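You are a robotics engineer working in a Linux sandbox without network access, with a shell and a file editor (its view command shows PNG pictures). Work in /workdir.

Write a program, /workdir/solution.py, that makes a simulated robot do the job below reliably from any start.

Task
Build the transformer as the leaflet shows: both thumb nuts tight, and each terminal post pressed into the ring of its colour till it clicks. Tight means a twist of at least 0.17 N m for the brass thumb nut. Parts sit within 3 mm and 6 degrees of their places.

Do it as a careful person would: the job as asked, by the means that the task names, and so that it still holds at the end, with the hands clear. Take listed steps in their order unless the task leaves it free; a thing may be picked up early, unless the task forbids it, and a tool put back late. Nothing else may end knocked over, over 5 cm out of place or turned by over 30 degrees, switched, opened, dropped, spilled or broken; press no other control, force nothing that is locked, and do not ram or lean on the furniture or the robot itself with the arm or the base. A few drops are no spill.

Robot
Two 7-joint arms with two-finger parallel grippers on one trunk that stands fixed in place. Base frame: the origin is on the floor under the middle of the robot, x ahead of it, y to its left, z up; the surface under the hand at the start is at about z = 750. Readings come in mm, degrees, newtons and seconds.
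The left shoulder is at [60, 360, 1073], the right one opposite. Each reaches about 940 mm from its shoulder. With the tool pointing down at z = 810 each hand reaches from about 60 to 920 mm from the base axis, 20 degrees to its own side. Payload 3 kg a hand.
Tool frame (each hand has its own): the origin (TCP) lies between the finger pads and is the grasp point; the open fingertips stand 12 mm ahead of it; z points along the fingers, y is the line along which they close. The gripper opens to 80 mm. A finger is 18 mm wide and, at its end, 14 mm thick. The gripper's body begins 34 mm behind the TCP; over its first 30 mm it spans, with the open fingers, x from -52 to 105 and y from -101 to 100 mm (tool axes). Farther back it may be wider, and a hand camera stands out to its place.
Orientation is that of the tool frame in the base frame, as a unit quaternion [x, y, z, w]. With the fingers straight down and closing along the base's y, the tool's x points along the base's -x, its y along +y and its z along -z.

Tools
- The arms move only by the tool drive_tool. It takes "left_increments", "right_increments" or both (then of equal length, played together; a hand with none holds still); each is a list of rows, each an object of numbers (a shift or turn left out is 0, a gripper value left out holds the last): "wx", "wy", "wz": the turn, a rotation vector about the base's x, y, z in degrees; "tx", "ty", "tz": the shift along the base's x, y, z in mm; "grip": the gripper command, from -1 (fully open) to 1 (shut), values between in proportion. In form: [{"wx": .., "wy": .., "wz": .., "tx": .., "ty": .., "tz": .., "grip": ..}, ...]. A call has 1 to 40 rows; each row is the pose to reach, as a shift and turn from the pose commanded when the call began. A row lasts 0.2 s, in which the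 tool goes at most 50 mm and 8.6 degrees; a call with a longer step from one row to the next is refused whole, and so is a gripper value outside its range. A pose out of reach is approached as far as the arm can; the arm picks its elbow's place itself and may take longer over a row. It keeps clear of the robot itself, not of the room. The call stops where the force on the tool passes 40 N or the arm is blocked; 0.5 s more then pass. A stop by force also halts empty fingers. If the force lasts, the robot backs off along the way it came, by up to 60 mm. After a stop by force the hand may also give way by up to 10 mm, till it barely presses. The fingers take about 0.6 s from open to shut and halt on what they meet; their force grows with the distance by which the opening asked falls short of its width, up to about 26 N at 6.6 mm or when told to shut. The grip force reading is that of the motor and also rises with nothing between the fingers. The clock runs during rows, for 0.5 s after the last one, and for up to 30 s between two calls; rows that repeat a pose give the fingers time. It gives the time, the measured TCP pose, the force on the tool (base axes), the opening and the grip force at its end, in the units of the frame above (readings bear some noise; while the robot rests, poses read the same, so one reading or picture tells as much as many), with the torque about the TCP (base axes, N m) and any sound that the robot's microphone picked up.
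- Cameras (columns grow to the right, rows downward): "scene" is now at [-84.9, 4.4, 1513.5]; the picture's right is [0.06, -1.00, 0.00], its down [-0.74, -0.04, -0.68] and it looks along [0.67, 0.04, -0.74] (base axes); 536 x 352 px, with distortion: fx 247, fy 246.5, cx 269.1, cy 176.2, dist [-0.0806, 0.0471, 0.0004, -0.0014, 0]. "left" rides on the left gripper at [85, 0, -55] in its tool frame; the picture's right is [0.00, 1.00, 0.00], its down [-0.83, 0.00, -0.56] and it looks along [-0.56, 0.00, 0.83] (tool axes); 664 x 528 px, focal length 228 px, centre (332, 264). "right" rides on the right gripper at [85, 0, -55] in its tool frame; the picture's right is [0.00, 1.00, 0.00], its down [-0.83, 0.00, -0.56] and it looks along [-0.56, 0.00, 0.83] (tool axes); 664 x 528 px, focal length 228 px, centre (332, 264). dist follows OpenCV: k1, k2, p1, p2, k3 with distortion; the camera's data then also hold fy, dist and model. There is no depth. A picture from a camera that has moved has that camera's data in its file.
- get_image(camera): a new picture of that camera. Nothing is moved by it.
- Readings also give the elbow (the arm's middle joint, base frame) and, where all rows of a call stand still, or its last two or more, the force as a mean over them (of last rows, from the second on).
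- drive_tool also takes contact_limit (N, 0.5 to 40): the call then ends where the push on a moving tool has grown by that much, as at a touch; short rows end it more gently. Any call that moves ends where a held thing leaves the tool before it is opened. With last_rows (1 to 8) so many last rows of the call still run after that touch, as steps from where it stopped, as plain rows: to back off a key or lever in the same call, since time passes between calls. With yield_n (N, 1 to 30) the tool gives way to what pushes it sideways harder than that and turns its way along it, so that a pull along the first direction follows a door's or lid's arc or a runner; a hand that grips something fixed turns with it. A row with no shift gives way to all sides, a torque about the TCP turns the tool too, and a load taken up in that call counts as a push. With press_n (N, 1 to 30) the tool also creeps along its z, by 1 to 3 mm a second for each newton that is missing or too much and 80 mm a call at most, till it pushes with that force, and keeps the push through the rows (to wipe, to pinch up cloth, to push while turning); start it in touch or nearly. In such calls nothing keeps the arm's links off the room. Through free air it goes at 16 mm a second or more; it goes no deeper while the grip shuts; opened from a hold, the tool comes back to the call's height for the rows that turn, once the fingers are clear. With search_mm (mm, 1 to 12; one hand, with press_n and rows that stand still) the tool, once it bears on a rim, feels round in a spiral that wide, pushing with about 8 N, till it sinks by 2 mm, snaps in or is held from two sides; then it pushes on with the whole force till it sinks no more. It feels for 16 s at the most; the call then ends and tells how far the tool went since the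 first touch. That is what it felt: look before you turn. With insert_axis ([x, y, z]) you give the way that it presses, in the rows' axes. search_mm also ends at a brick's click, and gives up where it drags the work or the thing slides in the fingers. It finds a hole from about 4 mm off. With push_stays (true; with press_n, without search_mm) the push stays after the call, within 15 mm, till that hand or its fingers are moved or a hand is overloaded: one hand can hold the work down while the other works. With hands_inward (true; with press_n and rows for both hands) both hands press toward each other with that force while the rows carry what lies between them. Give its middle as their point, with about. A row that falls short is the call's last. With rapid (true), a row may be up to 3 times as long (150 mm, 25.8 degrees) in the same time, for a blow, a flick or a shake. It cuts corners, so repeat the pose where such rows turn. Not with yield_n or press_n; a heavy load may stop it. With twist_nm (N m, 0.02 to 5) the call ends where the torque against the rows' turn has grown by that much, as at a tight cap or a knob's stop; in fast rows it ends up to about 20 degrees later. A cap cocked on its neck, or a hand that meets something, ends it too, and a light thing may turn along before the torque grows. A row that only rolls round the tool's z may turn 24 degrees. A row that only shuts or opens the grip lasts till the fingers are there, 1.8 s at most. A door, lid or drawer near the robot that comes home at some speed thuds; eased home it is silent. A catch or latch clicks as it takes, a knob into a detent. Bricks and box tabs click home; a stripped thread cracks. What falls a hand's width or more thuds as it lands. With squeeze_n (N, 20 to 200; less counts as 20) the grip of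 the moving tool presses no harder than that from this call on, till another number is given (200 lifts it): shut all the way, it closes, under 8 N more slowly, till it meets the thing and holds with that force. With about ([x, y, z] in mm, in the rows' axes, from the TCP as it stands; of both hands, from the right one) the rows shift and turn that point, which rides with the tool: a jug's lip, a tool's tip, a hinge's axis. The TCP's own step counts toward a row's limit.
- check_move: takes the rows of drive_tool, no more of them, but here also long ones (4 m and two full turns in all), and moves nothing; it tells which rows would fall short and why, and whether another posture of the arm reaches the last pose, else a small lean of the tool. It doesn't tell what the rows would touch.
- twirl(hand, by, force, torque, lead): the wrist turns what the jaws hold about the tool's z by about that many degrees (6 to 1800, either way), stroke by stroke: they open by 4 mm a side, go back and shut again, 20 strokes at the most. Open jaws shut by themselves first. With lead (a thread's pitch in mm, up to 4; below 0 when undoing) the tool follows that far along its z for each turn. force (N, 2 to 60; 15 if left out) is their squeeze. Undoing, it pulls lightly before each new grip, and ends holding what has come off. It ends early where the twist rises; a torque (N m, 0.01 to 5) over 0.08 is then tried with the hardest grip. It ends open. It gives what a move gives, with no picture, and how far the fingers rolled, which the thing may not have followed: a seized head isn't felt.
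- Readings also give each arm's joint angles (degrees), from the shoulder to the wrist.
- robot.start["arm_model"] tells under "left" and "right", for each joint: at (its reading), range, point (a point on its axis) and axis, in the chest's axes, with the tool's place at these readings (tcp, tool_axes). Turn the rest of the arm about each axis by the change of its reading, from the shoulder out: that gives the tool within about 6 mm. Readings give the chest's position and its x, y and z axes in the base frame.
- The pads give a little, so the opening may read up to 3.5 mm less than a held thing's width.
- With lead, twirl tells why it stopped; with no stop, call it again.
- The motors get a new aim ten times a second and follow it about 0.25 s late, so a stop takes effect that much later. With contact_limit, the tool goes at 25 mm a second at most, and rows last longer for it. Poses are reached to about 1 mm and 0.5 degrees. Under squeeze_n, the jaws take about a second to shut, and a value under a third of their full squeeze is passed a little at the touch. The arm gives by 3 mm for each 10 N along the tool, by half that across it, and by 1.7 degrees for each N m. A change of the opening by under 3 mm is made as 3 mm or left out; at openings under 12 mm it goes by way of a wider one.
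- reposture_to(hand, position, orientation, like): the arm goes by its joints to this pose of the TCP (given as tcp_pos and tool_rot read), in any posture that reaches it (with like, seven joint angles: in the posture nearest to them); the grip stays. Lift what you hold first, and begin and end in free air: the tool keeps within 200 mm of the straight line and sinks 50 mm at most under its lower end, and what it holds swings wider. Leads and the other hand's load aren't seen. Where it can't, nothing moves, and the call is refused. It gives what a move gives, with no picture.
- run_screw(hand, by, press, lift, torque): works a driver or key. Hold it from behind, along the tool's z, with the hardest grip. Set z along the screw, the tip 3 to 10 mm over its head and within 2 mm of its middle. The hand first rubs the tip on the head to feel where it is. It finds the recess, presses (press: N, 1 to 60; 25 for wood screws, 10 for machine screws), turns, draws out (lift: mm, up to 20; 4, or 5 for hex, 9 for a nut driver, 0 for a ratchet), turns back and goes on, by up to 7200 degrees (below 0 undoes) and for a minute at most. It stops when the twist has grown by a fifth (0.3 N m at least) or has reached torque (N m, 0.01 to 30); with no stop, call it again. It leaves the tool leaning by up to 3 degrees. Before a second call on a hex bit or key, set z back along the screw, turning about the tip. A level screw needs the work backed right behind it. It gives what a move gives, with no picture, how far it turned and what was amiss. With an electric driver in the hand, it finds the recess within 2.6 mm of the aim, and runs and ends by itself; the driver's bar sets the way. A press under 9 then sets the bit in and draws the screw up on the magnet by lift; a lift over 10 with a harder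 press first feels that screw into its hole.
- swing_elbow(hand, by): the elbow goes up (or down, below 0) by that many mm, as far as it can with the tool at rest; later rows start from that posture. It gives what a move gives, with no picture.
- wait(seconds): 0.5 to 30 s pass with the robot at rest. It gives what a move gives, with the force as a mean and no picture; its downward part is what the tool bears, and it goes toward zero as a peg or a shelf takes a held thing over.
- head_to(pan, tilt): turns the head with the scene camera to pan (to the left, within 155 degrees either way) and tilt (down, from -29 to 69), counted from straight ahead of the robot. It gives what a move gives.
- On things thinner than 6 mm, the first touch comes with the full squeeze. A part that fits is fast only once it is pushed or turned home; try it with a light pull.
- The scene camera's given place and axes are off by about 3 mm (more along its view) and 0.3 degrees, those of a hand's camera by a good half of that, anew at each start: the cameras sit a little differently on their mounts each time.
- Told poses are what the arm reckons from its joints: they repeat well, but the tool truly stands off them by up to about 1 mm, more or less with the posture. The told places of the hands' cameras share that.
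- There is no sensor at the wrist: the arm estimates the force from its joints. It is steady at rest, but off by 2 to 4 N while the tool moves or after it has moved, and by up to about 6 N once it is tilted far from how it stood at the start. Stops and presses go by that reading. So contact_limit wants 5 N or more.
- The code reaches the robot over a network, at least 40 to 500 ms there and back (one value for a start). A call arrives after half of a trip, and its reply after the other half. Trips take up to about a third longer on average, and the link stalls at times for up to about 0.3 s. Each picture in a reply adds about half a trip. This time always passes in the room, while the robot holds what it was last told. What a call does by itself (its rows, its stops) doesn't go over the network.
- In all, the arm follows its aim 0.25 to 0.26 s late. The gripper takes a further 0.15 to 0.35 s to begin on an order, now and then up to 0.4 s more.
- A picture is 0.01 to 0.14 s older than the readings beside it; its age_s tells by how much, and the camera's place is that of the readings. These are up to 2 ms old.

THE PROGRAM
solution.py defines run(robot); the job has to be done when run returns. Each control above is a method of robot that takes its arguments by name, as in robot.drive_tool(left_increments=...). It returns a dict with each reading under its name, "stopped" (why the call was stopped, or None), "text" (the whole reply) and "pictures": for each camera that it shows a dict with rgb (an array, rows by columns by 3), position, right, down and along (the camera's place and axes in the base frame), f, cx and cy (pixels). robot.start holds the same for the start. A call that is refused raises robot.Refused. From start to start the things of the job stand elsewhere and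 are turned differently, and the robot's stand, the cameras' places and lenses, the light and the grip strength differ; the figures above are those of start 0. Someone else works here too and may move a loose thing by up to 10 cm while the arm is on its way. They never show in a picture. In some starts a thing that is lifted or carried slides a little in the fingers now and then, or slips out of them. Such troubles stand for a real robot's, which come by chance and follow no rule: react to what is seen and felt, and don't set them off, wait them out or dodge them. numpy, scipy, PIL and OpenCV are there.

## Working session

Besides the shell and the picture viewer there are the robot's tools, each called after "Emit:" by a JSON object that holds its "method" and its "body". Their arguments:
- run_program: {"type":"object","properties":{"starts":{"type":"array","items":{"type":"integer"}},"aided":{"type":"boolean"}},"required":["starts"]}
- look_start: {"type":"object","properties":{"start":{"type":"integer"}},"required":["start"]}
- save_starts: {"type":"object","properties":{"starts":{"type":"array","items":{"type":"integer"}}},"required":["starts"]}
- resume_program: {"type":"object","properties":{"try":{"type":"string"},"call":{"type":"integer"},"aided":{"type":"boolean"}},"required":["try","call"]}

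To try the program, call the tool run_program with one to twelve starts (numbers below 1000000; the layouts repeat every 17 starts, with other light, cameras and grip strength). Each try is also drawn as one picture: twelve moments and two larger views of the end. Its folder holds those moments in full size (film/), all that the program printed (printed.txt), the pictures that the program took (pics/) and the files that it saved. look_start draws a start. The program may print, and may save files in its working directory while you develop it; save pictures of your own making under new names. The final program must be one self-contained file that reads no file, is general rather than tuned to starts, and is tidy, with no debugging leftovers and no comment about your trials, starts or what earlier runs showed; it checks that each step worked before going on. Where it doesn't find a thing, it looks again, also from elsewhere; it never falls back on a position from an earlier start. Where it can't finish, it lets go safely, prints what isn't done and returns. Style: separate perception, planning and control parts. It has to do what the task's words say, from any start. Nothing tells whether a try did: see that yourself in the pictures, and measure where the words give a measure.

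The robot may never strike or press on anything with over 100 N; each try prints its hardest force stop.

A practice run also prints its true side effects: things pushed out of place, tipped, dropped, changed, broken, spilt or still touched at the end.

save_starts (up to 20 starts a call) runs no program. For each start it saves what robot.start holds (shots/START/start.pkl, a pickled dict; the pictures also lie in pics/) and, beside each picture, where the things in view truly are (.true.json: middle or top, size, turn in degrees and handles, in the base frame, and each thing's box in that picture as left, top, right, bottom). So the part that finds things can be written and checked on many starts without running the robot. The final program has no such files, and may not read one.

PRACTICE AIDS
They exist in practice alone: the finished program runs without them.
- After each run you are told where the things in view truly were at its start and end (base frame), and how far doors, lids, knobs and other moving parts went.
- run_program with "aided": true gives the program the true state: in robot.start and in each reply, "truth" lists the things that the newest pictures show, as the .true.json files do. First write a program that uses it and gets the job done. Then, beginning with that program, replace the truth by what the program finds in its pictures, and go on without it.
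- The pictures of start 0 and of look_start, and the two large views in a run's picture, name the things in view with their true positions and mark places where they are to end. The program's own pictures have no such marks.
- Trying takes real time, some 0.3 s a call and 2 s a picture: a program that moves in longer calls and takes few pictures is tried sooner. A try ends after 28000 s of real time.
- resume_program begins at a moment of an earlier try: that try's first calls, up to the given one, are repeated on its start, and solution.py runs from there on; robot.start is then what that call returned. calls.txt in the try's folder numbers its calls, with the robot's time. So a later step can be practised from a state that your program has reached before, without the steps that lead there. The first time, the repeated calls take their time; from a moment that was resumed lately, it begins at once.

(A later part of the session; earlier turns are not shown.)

View /workdir/v.png

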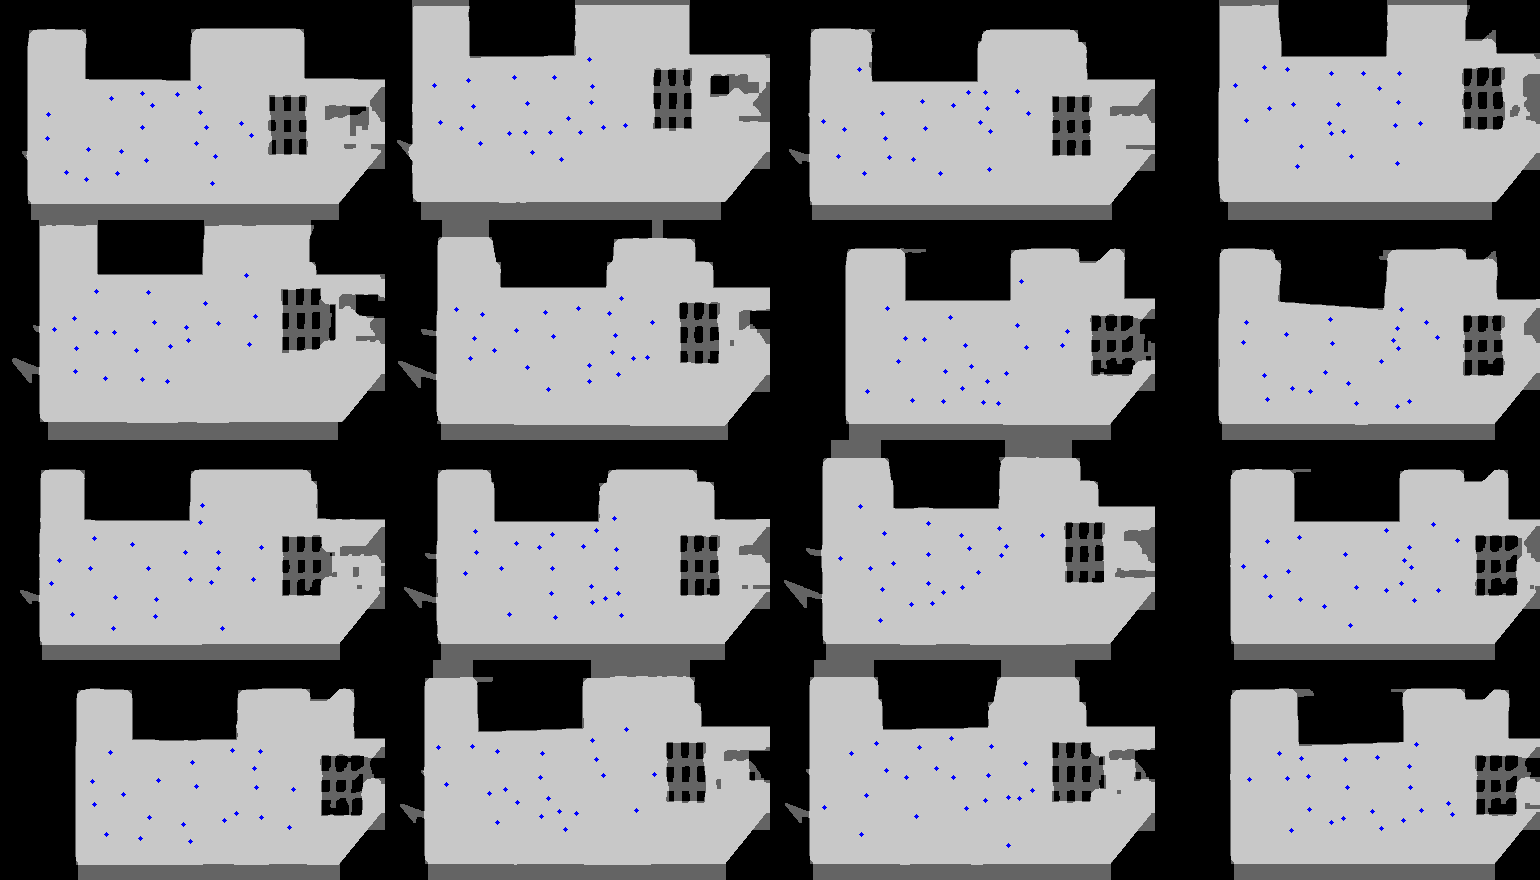

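```bash
cd /workdir; ls; cat build.sh; wc -l src/*; python lint.py | tail
```

```text
a.txt
b.txt
bench.pkl
bench.py
build.sh
common.py
cp.py
dev.py
devlib.py
e1.py
ed.py
ev
lg
lint.py
load.py
mp.py
pics
resume.py
rs.py
runs
shots
solution.py
src
src_015
src_018
src_025
src_027
src_029
start0
stress.py
t1.py
t10.py
t11.py
t12.py
t13.py
t2.py
t20.py
t21.py
t22.py
t23.py
t24.py
t25.py
t26.py
t27.py
t28.py
t29.py
t3.py
t30.py
t31.py
t32.py
t33.py
t34.py
t35.py
t36.py
t37.py
t38.py
t39.py
t39b.py
t4.py
t40.py
t41.py
t42.py
t43.py
t44.py
t45.py
t46.py
t47.py
t48.py
t49.py
t5.py
t50.py
t51.py
t52.py
t53.py
t54.py
t55.py
t56.py
t57.py
t58.py
t59.py
t6.py
t60.py
t61.py
t7.py
t8.py
t9.py
tab.py
v.png
v2.png
v3.png
x1.py
x2.py
x3.py
x4.py
x5.py
x6.py
xcommon.py
xs.py
#!/bin/bash
# build.sh [extra files]: concatenate sources into solution.py
cd /workdir; cat src/*.py "$@" > solution.py; python3 -c "
import re
s=open('/workdir/solution.py').read().rstrip()+'\n'; open('/workdir/solution.py','w').write(s); compile(s,'solution.py','exec')"
    16 src/0_head.py
    90 src/a_geom.py
   213 src/b_view.py
   103 src/c_shape.py
   122 src/d_kit.py
    80 src/e_fit.py
   222 src/f_find.py
   200 src/fz_world.py
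   175 src/g_body.py
   426 src/h_plan.py
   163 src/m_arm.py
   303 src/n_hand.py
   230 src/o_build.py
  2343 total
undefined set()
unused names set()
unused attrs set()
foreign attrs ['T', 'accumulate', 'all', 'any', 'append', 'argmax', 'as_euler', 'as_matrix', 'as_quat', 'as_rotvec', 'astype', 'check_move', 'drive_tool', 'fromkeys', 'get', 'get_image', 'group', 'insert', 'inv', 'items', 'join', 'max', 'mean', 'min', 'query', 'ravel', 'reposture_to', 'reshape', 'solve', 'start', 'sum', 'swing_elbow', 'tolist', 'values']
long lines 1 lines 2343
```

```bash
cd /workdir; cat src/0_head.py src/a_geom.py src/b_view.py src/c_shape.py src/d_kit.py src/e_fit.py
```

```text
"""Builds the transformer kit as its leaflet shows."""
import collections
import copy
import functools
import itertools
import re

import cv2
import numpy as np
from numpy.linalg import norm
from scipy import ndimage
from scipy.optimize import least_squares, linear_sum_assignment
from scipy.spatial import KDTree
from scipy.spatial.transform import Rotation


# ----------------------------------------------------------------------------
# Geometry helpers. A pose is a 4 x 4 matrix; lengths are mm, angles degrees.
# ----------------------------------------------------------------------------

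UP = np.array([0.0, 0.0, 1.0])


def pose(position=(0, 0, 0), rotation=None):
    out = np.eye(4)
    out[:3, 3] = position
    if rotation is not None:
        out[:3, :3] = rotation
    return out


def turn(axis, degrees):
    return Rotation.from_euler(axis, degrees, degrees=True).as_matrix()


def from_rotvec(vector):
    return Rotation.from_rotvec(vector, degrees=True).as_matrix()


def to_rotvec(rotation):
    return Rotation.from_matrix(rotation).as_rotvec(degrees=True)


def flat(x, y, z, yaw):
    """The pose of something that stands level."""
    return pose((x, y, z), turn("z", yaw))


def inverse(frame):
    return np.linalg.inv(frame)


def apply(frame, points):
    return np.asarray(points, float) @ frame[:3, :3].T + frame[:3, 3]


def shifted(frame, shift):
    return pose(frame[:3, 3] + shift, frame[:3, :3])


def raised(frame, height):
    return shifted(frame, (0, 0, height))


def nudged(frame, step):
    """The frame after a shift step[:3] and a turn step[3:] in its own axes."""
    return frame @ pose(step[:3], from_rotvec(step[3:]))


def distance(a, b):
    """How far apart two poses are, in mm and in degrees."""
    return norm(a[:3, 3] - b[:3, 3]), norm(to_rotvec(a[:3, :3] @ b[:3, :3].T))


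def heading(vector):
    return float(np.degrees(np.arctan2(vector[1], vector[0])))


def direction(degrees):
    return np.array([np.cos(np.radians(degrees)), np.sin(np.radians(degrees)), 0.0])


def wrap(degrees, period=360.0):
    return (degrees + period / 2) % period - period / 2


def angle_between(a, b):
    return float(np.degrees(np.arccos(np.clip(np.dot(a, b) / norm(a) / norm(b), -1, 1))))


def box_corners(xs, ys, zs):
    return np.array(list(itertools.product(xs, ys, zs)), float)


def level_grid(xs, ys, z):
    """Points of a level plane: x by column, y by row."""
    x, y = np.meshgrid(xs, ys)
    return np.dstack([x, y, np.full(x.shape, z)])


def hand_down(yaw, lean=0.0, roll=0.0):
    """Tool axes, fingers down, with the camera on the side of the heading yaw. A lean
    above 0 tips the hand over toward its camera; a roll tips it along its jaws."""
    return turn("z", yaw) @ turn("x", roll) @ turn("y", lean) @ turn("x", 180.0)


# ----------------------------------------------------------------------------
# Perception: pictures, and the fitting of outlines to them
# ----------------------------------------------------------------------------

TABLE = 750.0
CAMERA_PITCH = np.arctan2(85.0, 125.0)
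CAMERA_MOUNT = pose((85, 0, -55), np.array([
    [0, 1, 0],
    [-np.cos(CAMERA_PITCH), 0, -np.sin(CAMERA_PITCH)],
    [-np.sin(CAMERA_PITCH), 0, np.cos(CAMERA_PITCH)]]).T)

# Log red/green, log blue/green and log brightness, each less that of the bench's wood.
TINTS = {
    "wood": (0, 0, -0.05), "pale": (-0.04, -0.06, 0.3), "brown": (0.14, 0.1, -0.4), "slate": (-0.3, 0.37, -0.25),
    "moss": (-0.5, 0.12, -0.15), "copper": (0.27, -0.2, 0.05), "brass": (0.03, -0.46, 0), "steel": (-0.17, 0.26, -0.05),
    "white": (-0.19, 0.24, 0.65), "black": (-0.12, 0.2, -0.7), "red": (0.7, 0.13, -0.2), "yellow": (0, -0.85, 0.1),
    "green": (-0.75, -0.2, -0.2), "blue": (-0.45, 0.75, -0.05), "sheen": (0.18, 0.02, 0.25), "shade": (0.02, -0.04, -0.65)}
TINT_WEIGHTS, GLARE, DARK = np.array([1, 1, 0.3], np.float32), 215, -0.9


class View:
    """A hand camera's picture, with the tool pose that it was taken from."""

    def __init__(self, picture, opening, mount=CAMERA_MOUNT, wood=None):
        axes = np.array([picture[k] for k in ("right", "down", "along")], float).T
        told = pose(picture["position"], Rotation.from_matrix(axes).as_matrix())
        self.tool = told @ inverse(CAMERA_MOUNT)
        self.camera = self.tool @ mount
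        self.opening = opening
        self.focal = picture["f"]
        self.centre = np.array([picture["cx"], picture["cy"]]) - 0.5
        self.rgb = np.asarray(picture["rgb"], np.float32)
        self.smooth = cv2.GaussianBlur(self.rgb, (0, 0), 0.7)
        self.free = self._free_of_gripper()
        logs = np.log(self.smooth + 4)
        tint = np.dstack([logs[..., 0] - logs[..., 1], logs[..., 2] - logs[..., 1], logs.mean(axis=2)])
        self.wood = self._tint_of_wood(tint, wood)
        self.extremes = {"brass": self.smooth[..., 1] > GLARE, "dark": tint[..., 2] - self.wood[2] < DARK}
        known = np.array(list(TINTS.values()), np.float32) * TINT_WEIGHTS
        self.labels = np.argmax(((tint - self.wood) * TINT_WEIGHTS) @ known.T - np.sum(known ** 2, axis=1) / 2, axis=2)

    @property
    def eye(self):
        return self.camera[:3, 3]

    def project(self, points):
        local = (np.asarray(points, float) - self.eye) @ self.camera[:3, :3]
        return self.focal * local[..., :2] / np.maximum(local[..., 2:], 1e-3) + self.centre

    def faces(self, points):
        """Which of these points lie ahead of the camera."""
        return (points - self.eye) @ self.camera[:3, 2] > 15

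    def on_level(self, pixels, height):
        """Where the rays through these pixels meet a level plane."""
        plane = (np.asarray(pixels, float) - self.centre) / self.focal
        rays = np.concatenate([plane, np.ones_like(plane[..., :1])], -1) @ self.camera[:3, :3].T
        return self.eye + rays * ((height - self.eye[2]) / np.minimum(rays[..., 2:], -1e-3))

    def sample(self, pixels, image=None):
        pixels = np.asarray(pixels, np.float32)
        grid = pixels.reshape(-1, pixels.shape[-2], 2)
        image = self.smooth if image is None else image
        values = cv2.remap(image, grid[..., 0], grid[..., 1], cv2.INTER_LINEAR)
        return values.reshape(pixels.shape[:-1] + image.shape[2:])

    def shows(self, pixels):
        """Which of these pixels lie in the picture and are not hidden by the hand."""
        return self.sample(pixels, self.free) > 0.99

    def rectified(self, image, grid):
        """An image of this view as it lies on a level grid."""
        steps = np.c_[grid[0, 1] - grid[0, 0], grid[1, 0] - grid[0, 0], grid[0, 0] - self.eye]
        lens = np.array([[self.focal, 0, self.centre[0]], [0, self.focal, self.centre[1]], [0, 0, 1]])
        return cv2.warpPerspective(image, lens @ self.camera[:3, :3].T @ steps, grid.shape[1::-1],
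                                   flags=cv2.INTER_LINEAR | cv2.WARP_INVERSE_MAP)

    def nearness(self):
        """An image of 100 mm over the distance of the bench, 0 where the view runs flat."""
        rows, columns = np.indices(self.free.shape)
        ranges = norm(self.on_level(np.dstack([columns, rows]), TABLE) - self.eye, axis=2)
        return np.where(ranges < 3.5 * (self.eye[2] - TABLE), 100 / ranges, 0).astype(np.float32)

    def coloured(self, colours):
        """An image that is 1 where the picture has one of these colours, else 0. Brass may glare."""
        image = np.array([name in colours for name in TINTS], np.float32)[self.labels]
        return functools.reduce(np.maximum, (self.extremes[name] for name in colours if name in self.extremes), image)

    def _tint_of_wood(self, tint, expected):
        if expected is None:
            pixels = self.project(level_grid(np.arange(400.0, 800, 5), np.arange(-400.0, 350, 5), TABLE))
            return np.median(self.sample(pixels, tint)[self.shows(pixels)], axis=0)
        some = tint[::4, ::4].reshape(-1, 3)
        alike = some[norm((some - expected) * (1, 1, 0.1), axis=1) < 0.07]
        return np.median(alike, axis=0) if len(alike) > 2000 else expected

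    def _free_of_gripper(self):
        free = np.zeros(self.rgb.shape[:2], np.float32)
        free[3:-3, 3:-3] = 1
        half = self.opening / 2
        solids = [box_corners((-20, 20), (-105, 105), (-50, -33))]
        for side in (-1, 1):
            pad = box_corners((-9.5, 9.5), (side * (half - 0.5), side * (half + 15)), (-6.5, 12.5))
            root = box_corners((-11, 11), (side * (half + 11), side * (half + 28)), (-36, -24))
            solids += [pad, np.vstack([pad[(pad[:, 2] < 0) & (abs(pad[:, 1]) > half + 1)]
                                       - (0, side * 6, 0), pad[abs(pad[:, 1]) > half + 1], root])]
        for corners in solids:
            fill_hull(free, self.project(apply(self.tool, corners)), 0)
        return free


def fill_hull(image, pixels, value):
    hull = cv2.convexHull(np.round(8 * np.clip(pixels, -4000, 4000)).astype(np.int32))
    cv2.fillConvexPoly(image, hull, value, shift=3)


class Edges:
    """Points on the edges of a thing, with the direction of the edge at each."""

    def __init__(self, points, tangents):
        self.points = np.asarray(points, float).reshape(-1, 3)
        self.tangents = np.asarray(tangents, float).reshape(-1, 3)

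    def __add__(self, other):
        return Edges(np.vstack([self.points, other.points]), np.vstack([self.tangents, other.tangents]))

    def __getitem__(self, chosen):
        return Edges(self.points[chosen], self.tangents[chosen])

    def __len__(self):
        return len(self.points)

    def moved(self, frame):
        return Edges(apply(frame, self.points), self.tangents @ frame[:3, :3].T)


NO_EDGES = Edges([], [])


def line(start, end, count=None):
    start, end = np.array(start, float), np.array(end, float)
    count = count or max(2, int(norm(end - start) / 1.5))
    share = (np.arange(count)[:, None] + 0.5) / count
    return Edges(start + share * (end - start), np.tile((end - start) / norm(end - start), (count, 1)))


def circle(x, y, z, radius, count=24):
    angle = (np.arange(count) + 0.5) * 2 * np.pi / count
    cos, sin, zero = np.cos(angle), np.sin(angle), 0 * angle
    return Edges(np.c_[x + radius * cos, y + radius * sin, zero + z], np.c_[-sin, cos, zero])


def rectangle(half_x, half_y, z, corner=1.5, x=0.0, spacing=1.5):
    """A level rectangle, less its corners."""
    a, b = half_x - corner, half_y - corner
    na, nb = max(2, int(2 * a / spacing)), max(2, int(2 * b / spacing))
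    return (line((x - a, -half_y, z), (x + a, -half_y, z), na) + line((x + half_x, -b, z), (x + half_x, b, z), nb)
            + line((x + a, half_y, z), (x - a, half_y, z), na) + line((x - half_x, b, z), (x - half_x, -b, z), nb))


def image_normals(view, edges):
    pixels = view.project(edges.points)
    along = view.project(edges.points + 0.2 * edges.tangents) - pixels
    along /= np.maximum(norm(along, axis=1, keepdims=True), 1e-9)
    return pixels, np.c_[along[:, 1], -along[:, 0]]


def find_edges(view, edges, reach):
    """For each edge point, the nearest sharp change of colour across the edge: its
    pixel, the direction across, and how much it is to be trusted (0 to 1)."""
    pixels, normals = image_normals(view, edges)
    offsets = np.arange(-reach - 1.5, reach + 1.51, 0.5)
    profile = view.sample(pixels[:, None] + offsets[:, None] * normals[:, None])
    change = norm(profile[:, 2:] - profile[:, :-2], axis=2)
    offsets, inner = offsets[2:-2], change[:, 1:-1]
    peaks = (inner >= change[:, :-2]) & (inner >= change[:, 2:])
    best = np.argmax(peaks * np.sqrt(inner) * np.exp(-0.5 * (offsets / reach) ** 2), axis=1)
    rows = np.arange(len(best))
    before, at, after = (change[rows, best + k] for k in range(3))
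    fine = 0.25 * (before - after) / np.minimum(before - 2 * at + after, -1e-6)
    found = pixels + (offsets[best] + np.clip(fine, -0.25, 0.25))[:, None] * normals
    level = np.maximum(profile.mean(axis=(1, 2)), 30.0)
    return found, normals, peaks[rows, best] * np.clip((at / level - 0.03) / 0.10, 0, 1)


def fit_edges(predict, count, prior, reaches=(4, 3, 2, 1.5, 1.5)):
    """Adjust `count` numbers, starting at 0, till the predicted edges lie on the pictured
    ones. predict(numbers) gives a list of (view, edges), always of the same points;
    prior is how far each number is expected to be off. Returns the numbers and the
    share of the points that found their edge."""
    numbers, support = np.zeros(count), 0.0
    stiffness = np.diag(1.0 / np.broadcast_to(prior, count) ** 2)
    for reach in reaches:
        found = [find_edges(view, edges, reach) for view, edges in predict(numbers)]
        targets, normals, trust = (np.concatenate(part) for part in zip(*found))

        def misses(values):
            pixels = np.vstack([view.project(edges.points) for view, edges in predict(values)])
            return np.sum((pixels - targets) * normals, axis=1)

        miss = misses(numbers)
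        slope = np.stack([(misses(numbers + 0.01 * unit) - miss) / 0.01 for unit in np.eye(count)], 1)
        step = np.zeros(count)
        for scale in (reach, reach / 2, reach / 3, reach / 3):
            weight = trust / (1 + ((miss + slope @ step) / scale) ** 2) ** 2
            step = -np.linalg.solve(slope.T @ (slope * weight[:, None]) + stiffness,
                                    slope.T @ (weight * miss) + stiffness @ numbers)
        numbers = numbers + step
        support = float(np.mean((trust > 0.25) & (abs(miss + slope @ step) < 0.8)))
    return numbers, support


class Prism:
    """A convex polygon (anticlockwise) drawn out along z; its rims may be bevelled."""

    def __init__(self, polygon, bottom, top, rims=("top", "bottom"), sides=True, spacing=1.5, bevel=0.0):
        self.polygon, self.bottom, self.top = np.array(polygon, float), bottom, top
        self.sides, self.spacing = sides, spacing
        following = np.roll(self.polygon, -1, axis=0)
        along = (following - self.polygon) / norm(following - self.polygon, axis=1, keepdims=True)
        self.outward = np.c_[along[:, 1], -along[:, 0], 0 * along[:, 0]]
        self.walls = np.sum(self.outward[:, :2] * self.polygon, axis=1)
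        self.normals, self.offsets = np.vstack([self.outward, UP, -UP]), np.r_[self.walls, top, -bottom]
        self.corners = np.vstack([np.c_[self.polygon, np.full(len(along), z)] for z in (bottom, top)])
        self.rims = NO_EDGES
        for rim in rims:
            sign, z = (1, top - bevel) if rim == "top" else (-1, bottom + bevel)
            for a, b, outward in zip(self.polygon, following, self.outward):
                side = line((*a, z), (*b, z), max(1, round(norm(b - a) / spacing)))
                self.rims += side.moved(pose(-bevel * outward))
            if bevel:
                self.normals = np.vstack([self.normals, (self.outward + sign * UP) / np.sqrt(2)])
                self.offsets = np.r_[self.offsets, (self.walls - bevel + sign * z) / np.sqrt(2)]

    def edges(self, eye):
        """The rims, and the two sides as they are seen from the eye."""
        edges = self.rims
        if self.sides:
            facing = self.outward @ eye > self.walls
            for corner in self.polygon[facing != np.roll(facing, 1)]:
                edges += line((*corner, self.bottom + 1), (*corner, self.top - 1),
                              max(2, int((self.top - self.bottom) / self.spacing)))
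        return edges

    def surface(self):
        """Points a few mm apart on the sides and on both ends."""
        closed = np.vstack([self.polygon, self.polygon[:1]])
        walked = np.r_[0, np.cumsum(norm(np.diff(closed, axis=0), axis=1))]
        stops = np.linspace(0, walked[-1], max(6, int(walked[-1] / 4)), endpoint=False)
        outline = np.c_[np.interp(stops, walked, closed[:, 0]), np.interp(stops, walked, closed[:, 1])]
        heights = np.linspace(self.bottom, self.top, 2 + int((self.top - self.bottom) / 9))
        spans = (np.linspace(low, high, 3 + int((high - low) / 7))[1:-1] for low, high in zip(closed.min(axis=0), closed.max(axis=0)))
        inner = np.array(list(itertools.product(*spans)))
        return np.vstack([np.c_[ring, np.full(len(ring), z)]
                          for ring, levels in ((outline, heights), (inner, (self.bottom, self.top))) for z in levels])

    def hides(self, points, eye, margin=-0.25):
        room = self.offsets + margin - points @ self.normals.T
        rate = (eye - points) @ self.normals.T
        share = room / np.where(abs(rate) < 1e-9, 1e-9, rate)
        enters = np.max(np.where(rate < 0, share, 0), axis=1)
        leaves = np.min(np.where(rate >= 0, share, 1), axis=1)
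        return np.maximum(enters, 0) < leaves


def round_section(radius, x=0.0, count=32):
    angle = (np.arange(count) + 0.5) * 2 * np.pi / count
    return np.c_[x + radius * np.cos(angle), radius * np.sin(angle)]


def box_section(half_x, half_y, corner=0.0, x=0.0):
    arc = np.linspace(0, np.pi / 2, 5) if corner else np.zeros(1)
    quarters = [np.c_[x + sx * (half_x - corner) + corner * np.cos(arc + k * np.pi / 2),
                      sy * (half_y - corner) + corner * np.sin(arc + k * np.pi / 2)]
                for k, (sx, sy) in enumerate(((1, 1), (-1, 1), (-1, -1), (1, -1)))]
    return np.vstack(quarters)


class Shape:
    """A thing as prisms, with further edges such as the rims of its holes."""

    def __init__(self, prisms, marks=NO_EDGES):
        self.prisms, self.marks = prisms, marks
        self.corners = np.vstack([prism.corners for prism in prisms])
        self.middle = (prisms[0].corners.min(axis=0) + prisms[0].corners.max(axis=0)) / 2
        self.radius = norm(self.corners - self.middle, axis=1).max()
        self.surface = np.vstack([prism.surface for prism in prisms])

    def hides(self, frame, points, eye, margin=-0.25):
        back = inverse(frame)
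        points, eye = apply(back, points), apply(back, eye)
        return np.any([prism.hides(points, eye, margin) for prism in self.prisms], axis=0)

    def draw(self, image, frame, view, origin=0):
        """Set the shape's silhouette to 1, in an image that begins at the pixel `origin`."""
        for prism in self.prisms:
            points = apply(frame, prism.corners)
            if not view.faces(points).all():
                points = apply(frame, prism.surface)
            if view.faces(points).any():
                fill_hull(image, view.project(points[view.faces(points)]) - origin, 1)

    def visible(self, frame, view, others=()):
        """The edges, in the thing's own axes, that the view shows; others are
        (shape, frame) of things that may stand in the way."""
        eye = apply(inverse(frame), view.eye)
        edges = sum((prism.edges(eye) for prism in self.prisms), self.marks)
        points = apply(frame, edges.points)
        shown = ~self.hides(frame, points, view.eye) & view.shows(view.project(points))
        for shape, where in others:
            shown &= ~shape.hides(where, points, view.eye, 0.3)
        return edges[shown]


# ----------------------------------------------------------------------------
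# The kit. A part's origin lies in the middle of the face that it sits on, its
# x runs along its length and its z points up when it is in its place.
# ----------------------------------------------------------------------------

LIMB_X, LIMB_HALF, LIMB_SHOULDER, LIMB_TOP = 35.0, 10.8, 92.2, 95.0
ROD_X, ROD_TOP, THREAD_END = 76.0, 141.0, 123.0
BOARD_THICKNESS, BLOCK_HEIGHT = 8.0, 12.0
POST_HEIGHT, PIN_LENGTH, POST_RADIUS = 20.0, 10.0, 7.3
SOCKET_X = (-44.0, -22.0, 0.0, 22.0, 44.0)
POST_COLOURS = ("black", "red", "yellow", "green", "blue")
AS_BUILT, ON_SIDE, ON_END, OVERTURNED = np.eye(3), turn("x", 90), turn("y", 90), turn("x", 180)


class Rest:
    """A way in which a shape lies on a level; it looks the same after a turn by `period`."""

    def __init__(self, shape, rotation, period):
        shift = -rotation @ shape.middle
        shift[2] = -(shape.corners @ rotation.T)[:, 2].min()
        self.pose, self.period = pose(shift, rotation), period
        self.upright, self.level = rotation is AS_BUILT, abs(rotation[2, 2]) > 0.5
        self.top = apply(self.pose, shape.prisms[0].corners)[:, 2].max()


class Kind:
    """A kind of thing: its shape, its colours, and the ways in which and levels on which it may lie,
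    the usual ones first. The accent, (colours, corners), is a patch that tells its two ends apart."""

    def __init__(self, name, shape, colours, rests, accent=None, levels=(TABLE,)):
        self.name, self.shape, self.colours, self.accent, self.levels = name, shape, colours, accent, levels
        self.rests = [Rest(shape, *rest) for rest in rests]
        self.height, self.large = shape.corners[:, 2].max(), shape.radius > 30


def holes(xs, z, radius, count=16):
    return sum((circle(x, 0, z, radius, count) for x in xs), NO_EDGES)


def ring_kind(name, height, colours):
    shape = Shape([Prism(box_section(25, 25, 9), 0, height, spacing=2)],
                  rectangle(11.35, 11.35, height, corner=1) + rectangle(11.35, 11.35, 0, corner=1))
    return Kind(name, shape, colours, [(AS_BUILT, 90), (ON_SIDE, 180)])


def post_kind(colour):
    shape = Shape([Prism(round_section(POST_RADIUS, count=24), 0, POST_HEIGHT, spacing=1.2, bevel=0.25),
                   Prism(round_section(2.8, count=12), -PIN_LENGTH, 0, rims=("bottom",), spacing=1.0, bevel=0.25)])
    colours = {"black": ("black", "steel", "dark"), "yellow": ("yellow", "brass")}.get(colour, (colour,))
    return Kind(colour + " post", shape, colours, [(ON_END, 360), (OVERTURNED, 1)], (("brass", "yellow"), shape.prisms[1].corners))


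CORE = Kind("core", Shape(
    [Prism(box_section(94.4, 44.5, 4.5), 0, 6.4, sides=False, spacing=3),
     Prism(box_section(68, 20), 6, 28, rims=(), sides=False)]
    + [Prism(box_section(LIMB_HALF, LIMB_HALF, 0, x), 30, LIMB_SHOULDER, rims=("top",), spacing=2) for x in (-LIMB_X, LIMB_X)]
    + [Prism(round_section(2.8, x, 24), 30, ROD_TOP - 2, rims=(), spacing=3) for x in (-ROD_X, ROD_X)],
    rectangle(9.2, 9.2, LIMB_TOP, x=-LIMB_X, spacing=1) + rectangle(9.2, 9.2, LIMB_TOP, x=LIMB_X, spacing=1)
    + holes((-ROD_X, ROD_X), ROD_TOP, 1.8, 24) + holes((-ROD_X, ROD_X), THREAD_END, 2.9, 24)),
    ("slate", "steel", "black"), [(AS_BUILT, 180)])
SPACER = ring_kind("spacer", 10, ("moss",))
COPPER_COIL = ring_kind("copper coil", 24, ("copper", "sheen"))
TAPED_COIL = ring_kind("taped coil", 20, ("yellow", "brass"))
YOKE = Kind("yoke", Shape([Prism(box_section(86, 11), 0, 16, rims=("top",), spacing=3, bevel=0.1)], holes((-ROD_X, ROD_X), 16, 3.3)),
            ("steel", "black", "white"), [(AS_BUILT, 180)])
SLEEVE = Kind("sleeve", Shape([Prism(round_section(9.85), 0, 14, bevel=0.2)]),
              ("white", "steel"), [(AS_BUILT, 1), (ON_SIDE, 180)])
BOARD = Kind("board", Shape([Prism(box_section(89, 24, 4), 0, BOARD_THICKNESS, rims=("top",), sides=False, spacing=3, bevel=0.3)],
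                            holes((-ROD_X, ROD_X) + SOCKET_X, BOARD_THICKNESS, 3.2) + holes(SOCKET_X, BOARD_THICKNESS, 10.4, 24)),
             ("brown",) + POST_COLOURS, [(AS_BUILT, 360)],
             (("white", "steel"), box_corners((-30, 52), (-20, -13), [BOARD_THICKNESS])), (TABLE + BLOCK_HEIGHT, TABLE))
NUT = Kind("nut", Shape([Prism(round_section(12.3), 4.3, 14, bevel=0.3),
                         Prism(round_section(7.7), 0, 4.3, rims=("bottom",), sides=False, bevel=0.3)],
                        circle(0, 0, 14, 3.3) + circle(0, 0, 0, 3.3)),
           ("brass", "yellow"), [(AS_BUILT, 1), (OVERTURNED, 1), (ON_SIDE, 360)])
POSTS = {colour: post_kind(colour) for colour in POST_COLOURS}
RACK = Kind("rack", Shape([Prism(box_section(100, 18, 3), 0, 14, rims=("top",), sides=False, spacing=3)],
                          holes((-80, -40, 0, 40, 80), 14, 3.5)), ("pale",), [(AS_BUILT, 180)])
BLOCK = Kind("block", Shape([Prism(box_section(60, 12), 0, BLOCK_HEIGHT)]), ("pale",), [(AS_BUILT, 180)])
KIT = [CORE, BOARD, YOKE, RACK] + [TAPED_COIL, COPPER_COIL] * 2 + [SPACER] * 4 + [SLEEVE, NUT] * 2 + list(POSTS.values())


class Thing:
    """One thing on the bench. Its frame is None while its place is not known; once it is built in,
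    its seat is its pose in the core's axes. A board that lies face down has the frame of an upright one."""

    def __init__(self, kind, frame=None, rest=None, quality=0.0):
        self.kind, self.frame, self.rest, self.quality = kind, frame, rest, quality
        self.seat = self.lost_at = None
        self.face_down, self.false_spots = False, []

    @property
    def middle(self):
        return apply(self.frame, self.kind.shape.middle)

    @property
    def base(self):
        """The level pose under its middle, at the height of its lowest point."""
        return flat(*self.middle[:2], apply(self.frame, self.kind.shape.corners)[:, 2].min(),
                    heading(self.frame[:3, :3] @ self.rest.pose[0, :3]))

    @property
    def tilted(self):
        return angle_between(self.frame[:3, :3] @ self.rest.pose[2, :3], UP) > 0.5

    @property
    def perched(self):
        """Whether it has come to lie or to lean on some other thing."""
        return self.tilted or all(abs(self.base[2, 3] - level) > 1 for level in self.kind.levels)

    def at(self, base):
        return Thing(self.kind, base @ self.rest.pose, self.rest)

    def lose(self, point):
        """If it was not seen from close by since it was last lost, this place was a false lead."""
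        if self.lost_at is None:
            self.lost_at = point
        else:
            self.false_spots.append(point)
        self.frame = self.seat = None


def pad_edges(opening):
    """The outline of both dark finger pads, in tool axes."""
    edges = NO_EDGES
    for side in (-1, 1):
        def at(x, depth, z):
            return x, side * (opening / 2 + depth), z
        edges += (line(at(8.6, 9.29, -4.5), at(8.6, 9.29, 8.5), 14) + line(at(7, 7.92, -5.3), at(-7, 7.92, -5.3), 10)
                  + line(at(-8.75, 2.5, -4.99), at(-8.75, 7, -4.99), 6) + line(at(8.6, 2.5, 10.06), at(8.6, 8, 10.06), 6))
    return edges


def calibrate_camera(view):
    """Where the camera truly sits on the hand, from where it sees the finger pads."""
    pads = pad_edges(view.opening).moved(view.tool)
    brightness = np.log(view.smooth.mean(axis=2) + 8)
    pixels, normals = image_normals(view, pads)
    shifts = np.array(list(itertools.product(np.arange(-25.0, 26.0), repeat=2)))[:, None]
    seen = []
    for outline, across in zip(np.split(pixels, 2), np.split(normals, 2)):
        outward = 1.5 * across * np.sign(np.sum((outline - outline.mean(0)) * across, axis=1))[:, None]
        contrast = (view.sample(outline + shifts + outward, brightness)
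                    - view.sample(outline + shifts - outward, brightness))
        seen.append(outline + shifts[np.clip(contrast, -0.5, 0.5).mean(axis=1).argmax()])

    def remounted(error):
        other = copy.copy(view)
        other.camera = view.tool @ nudged(CAMERA_MOUNT, error)
        return other

    rough = least_squares(lambda shift: (remounted(np.r_[shift, 0, 0, 0]).project(pads.points) - np.vstack(seen)).ravel(),
                          np.zeros(3)).x
    rough = np.r_[rough, 0, 0, 0]
    fine, support = fit_edges(lambda error: [(remounted(rough + error), pads)], 6, (10, 10, 10, 0.02, 0.02, 0.3))
    return nudged(CAMERA_MOUNT, rough + fine), support


def likely_poses(edges, frame, view, count=4):
    """The level poses within a few mm and degrees of a frame at which these edges meet the most change of colour."""
    shifts = np.arange(-6, 6.1, 0.75)
    offsets = np.array(list(itertools.product(shifts, shifts, [0], np.arange(-2.4, 2.5, 0.6))))
    turned = {yaw: apply(frame @ flat(0, 0, 0, yaw), edges.points) for yaw in set(offsets[:, 3])}
    pixels = view.project(np.array([turned[yaw] for yaw in offsets[:, 3]]) + (offsets[:, :3] @ frame[:3, :3].T)[:, None])
    across = image_normals(view, edges.moved(frame))[1]
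    one, other = view.sample(pixels + across), view.sample(pixels - across)
    scores = np.minimum(norm(one - other, axis=2) / np.maximum(one.mean(axis=2), 30), 0.4).mean(axis=1)
    for _ in range(count):
        best = offsets[scores.argmax()]
        scores[norm(offsets - best, axis=1) < 2] = 0
        yield frame @ flat(*best)


def fit_level(edges, frame, view):
    """The level pose near a frame at which these edges fit the view best, and how well (0 to 1)."""
    def fitted(start):
        step, support = fit_edges(lambda step: [(view, edges.moved(nudged(start, step)))], 6, (2, 2, 1, 0.01, 0.01, 0.5), (2, 1.5, 1.5, 1.5))
        return nudged(start, step), support

    if len(edges) < 40:
        return frame, 0.0
    fits = map(fitted, [frame, *likely_poses(edges[::2], frame, view)])
    return max(fits, key=lambda fit: fit[1] - np.dot(distance(fit[0], frame), (0.005, 0.02)))


def refine(shape, frame, views, prior, others=(), pivot=None, reaches=(3, 2, 1.5)):
    """The pose near `frame` at which the shape fits the views best, and how well (0 to 1).
    prior: the expected errors along and about the axes of `pivot` (else of the frame)."""
    support = 0.0
    for stage in (reaches, reaches[-1:] * 2):
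        seen = [(view, shape.visible(frame, view, others)) for view in views]
        seen = [(view, edges) for view, edges in seen if len(edges) >= 8]
        if not seen:
            return frame, 0.0
        about = frame if pivot is None else pivot
        rest = inverse(about) @ frame
        step, support = fit_edges(
            lambda step: [(view, edges.moved(nudged(about, step) @ rest)) for view, edges in seen], 6, prior, stage)
        frame = nudged(about, step) @ rest
    return frame, support
```

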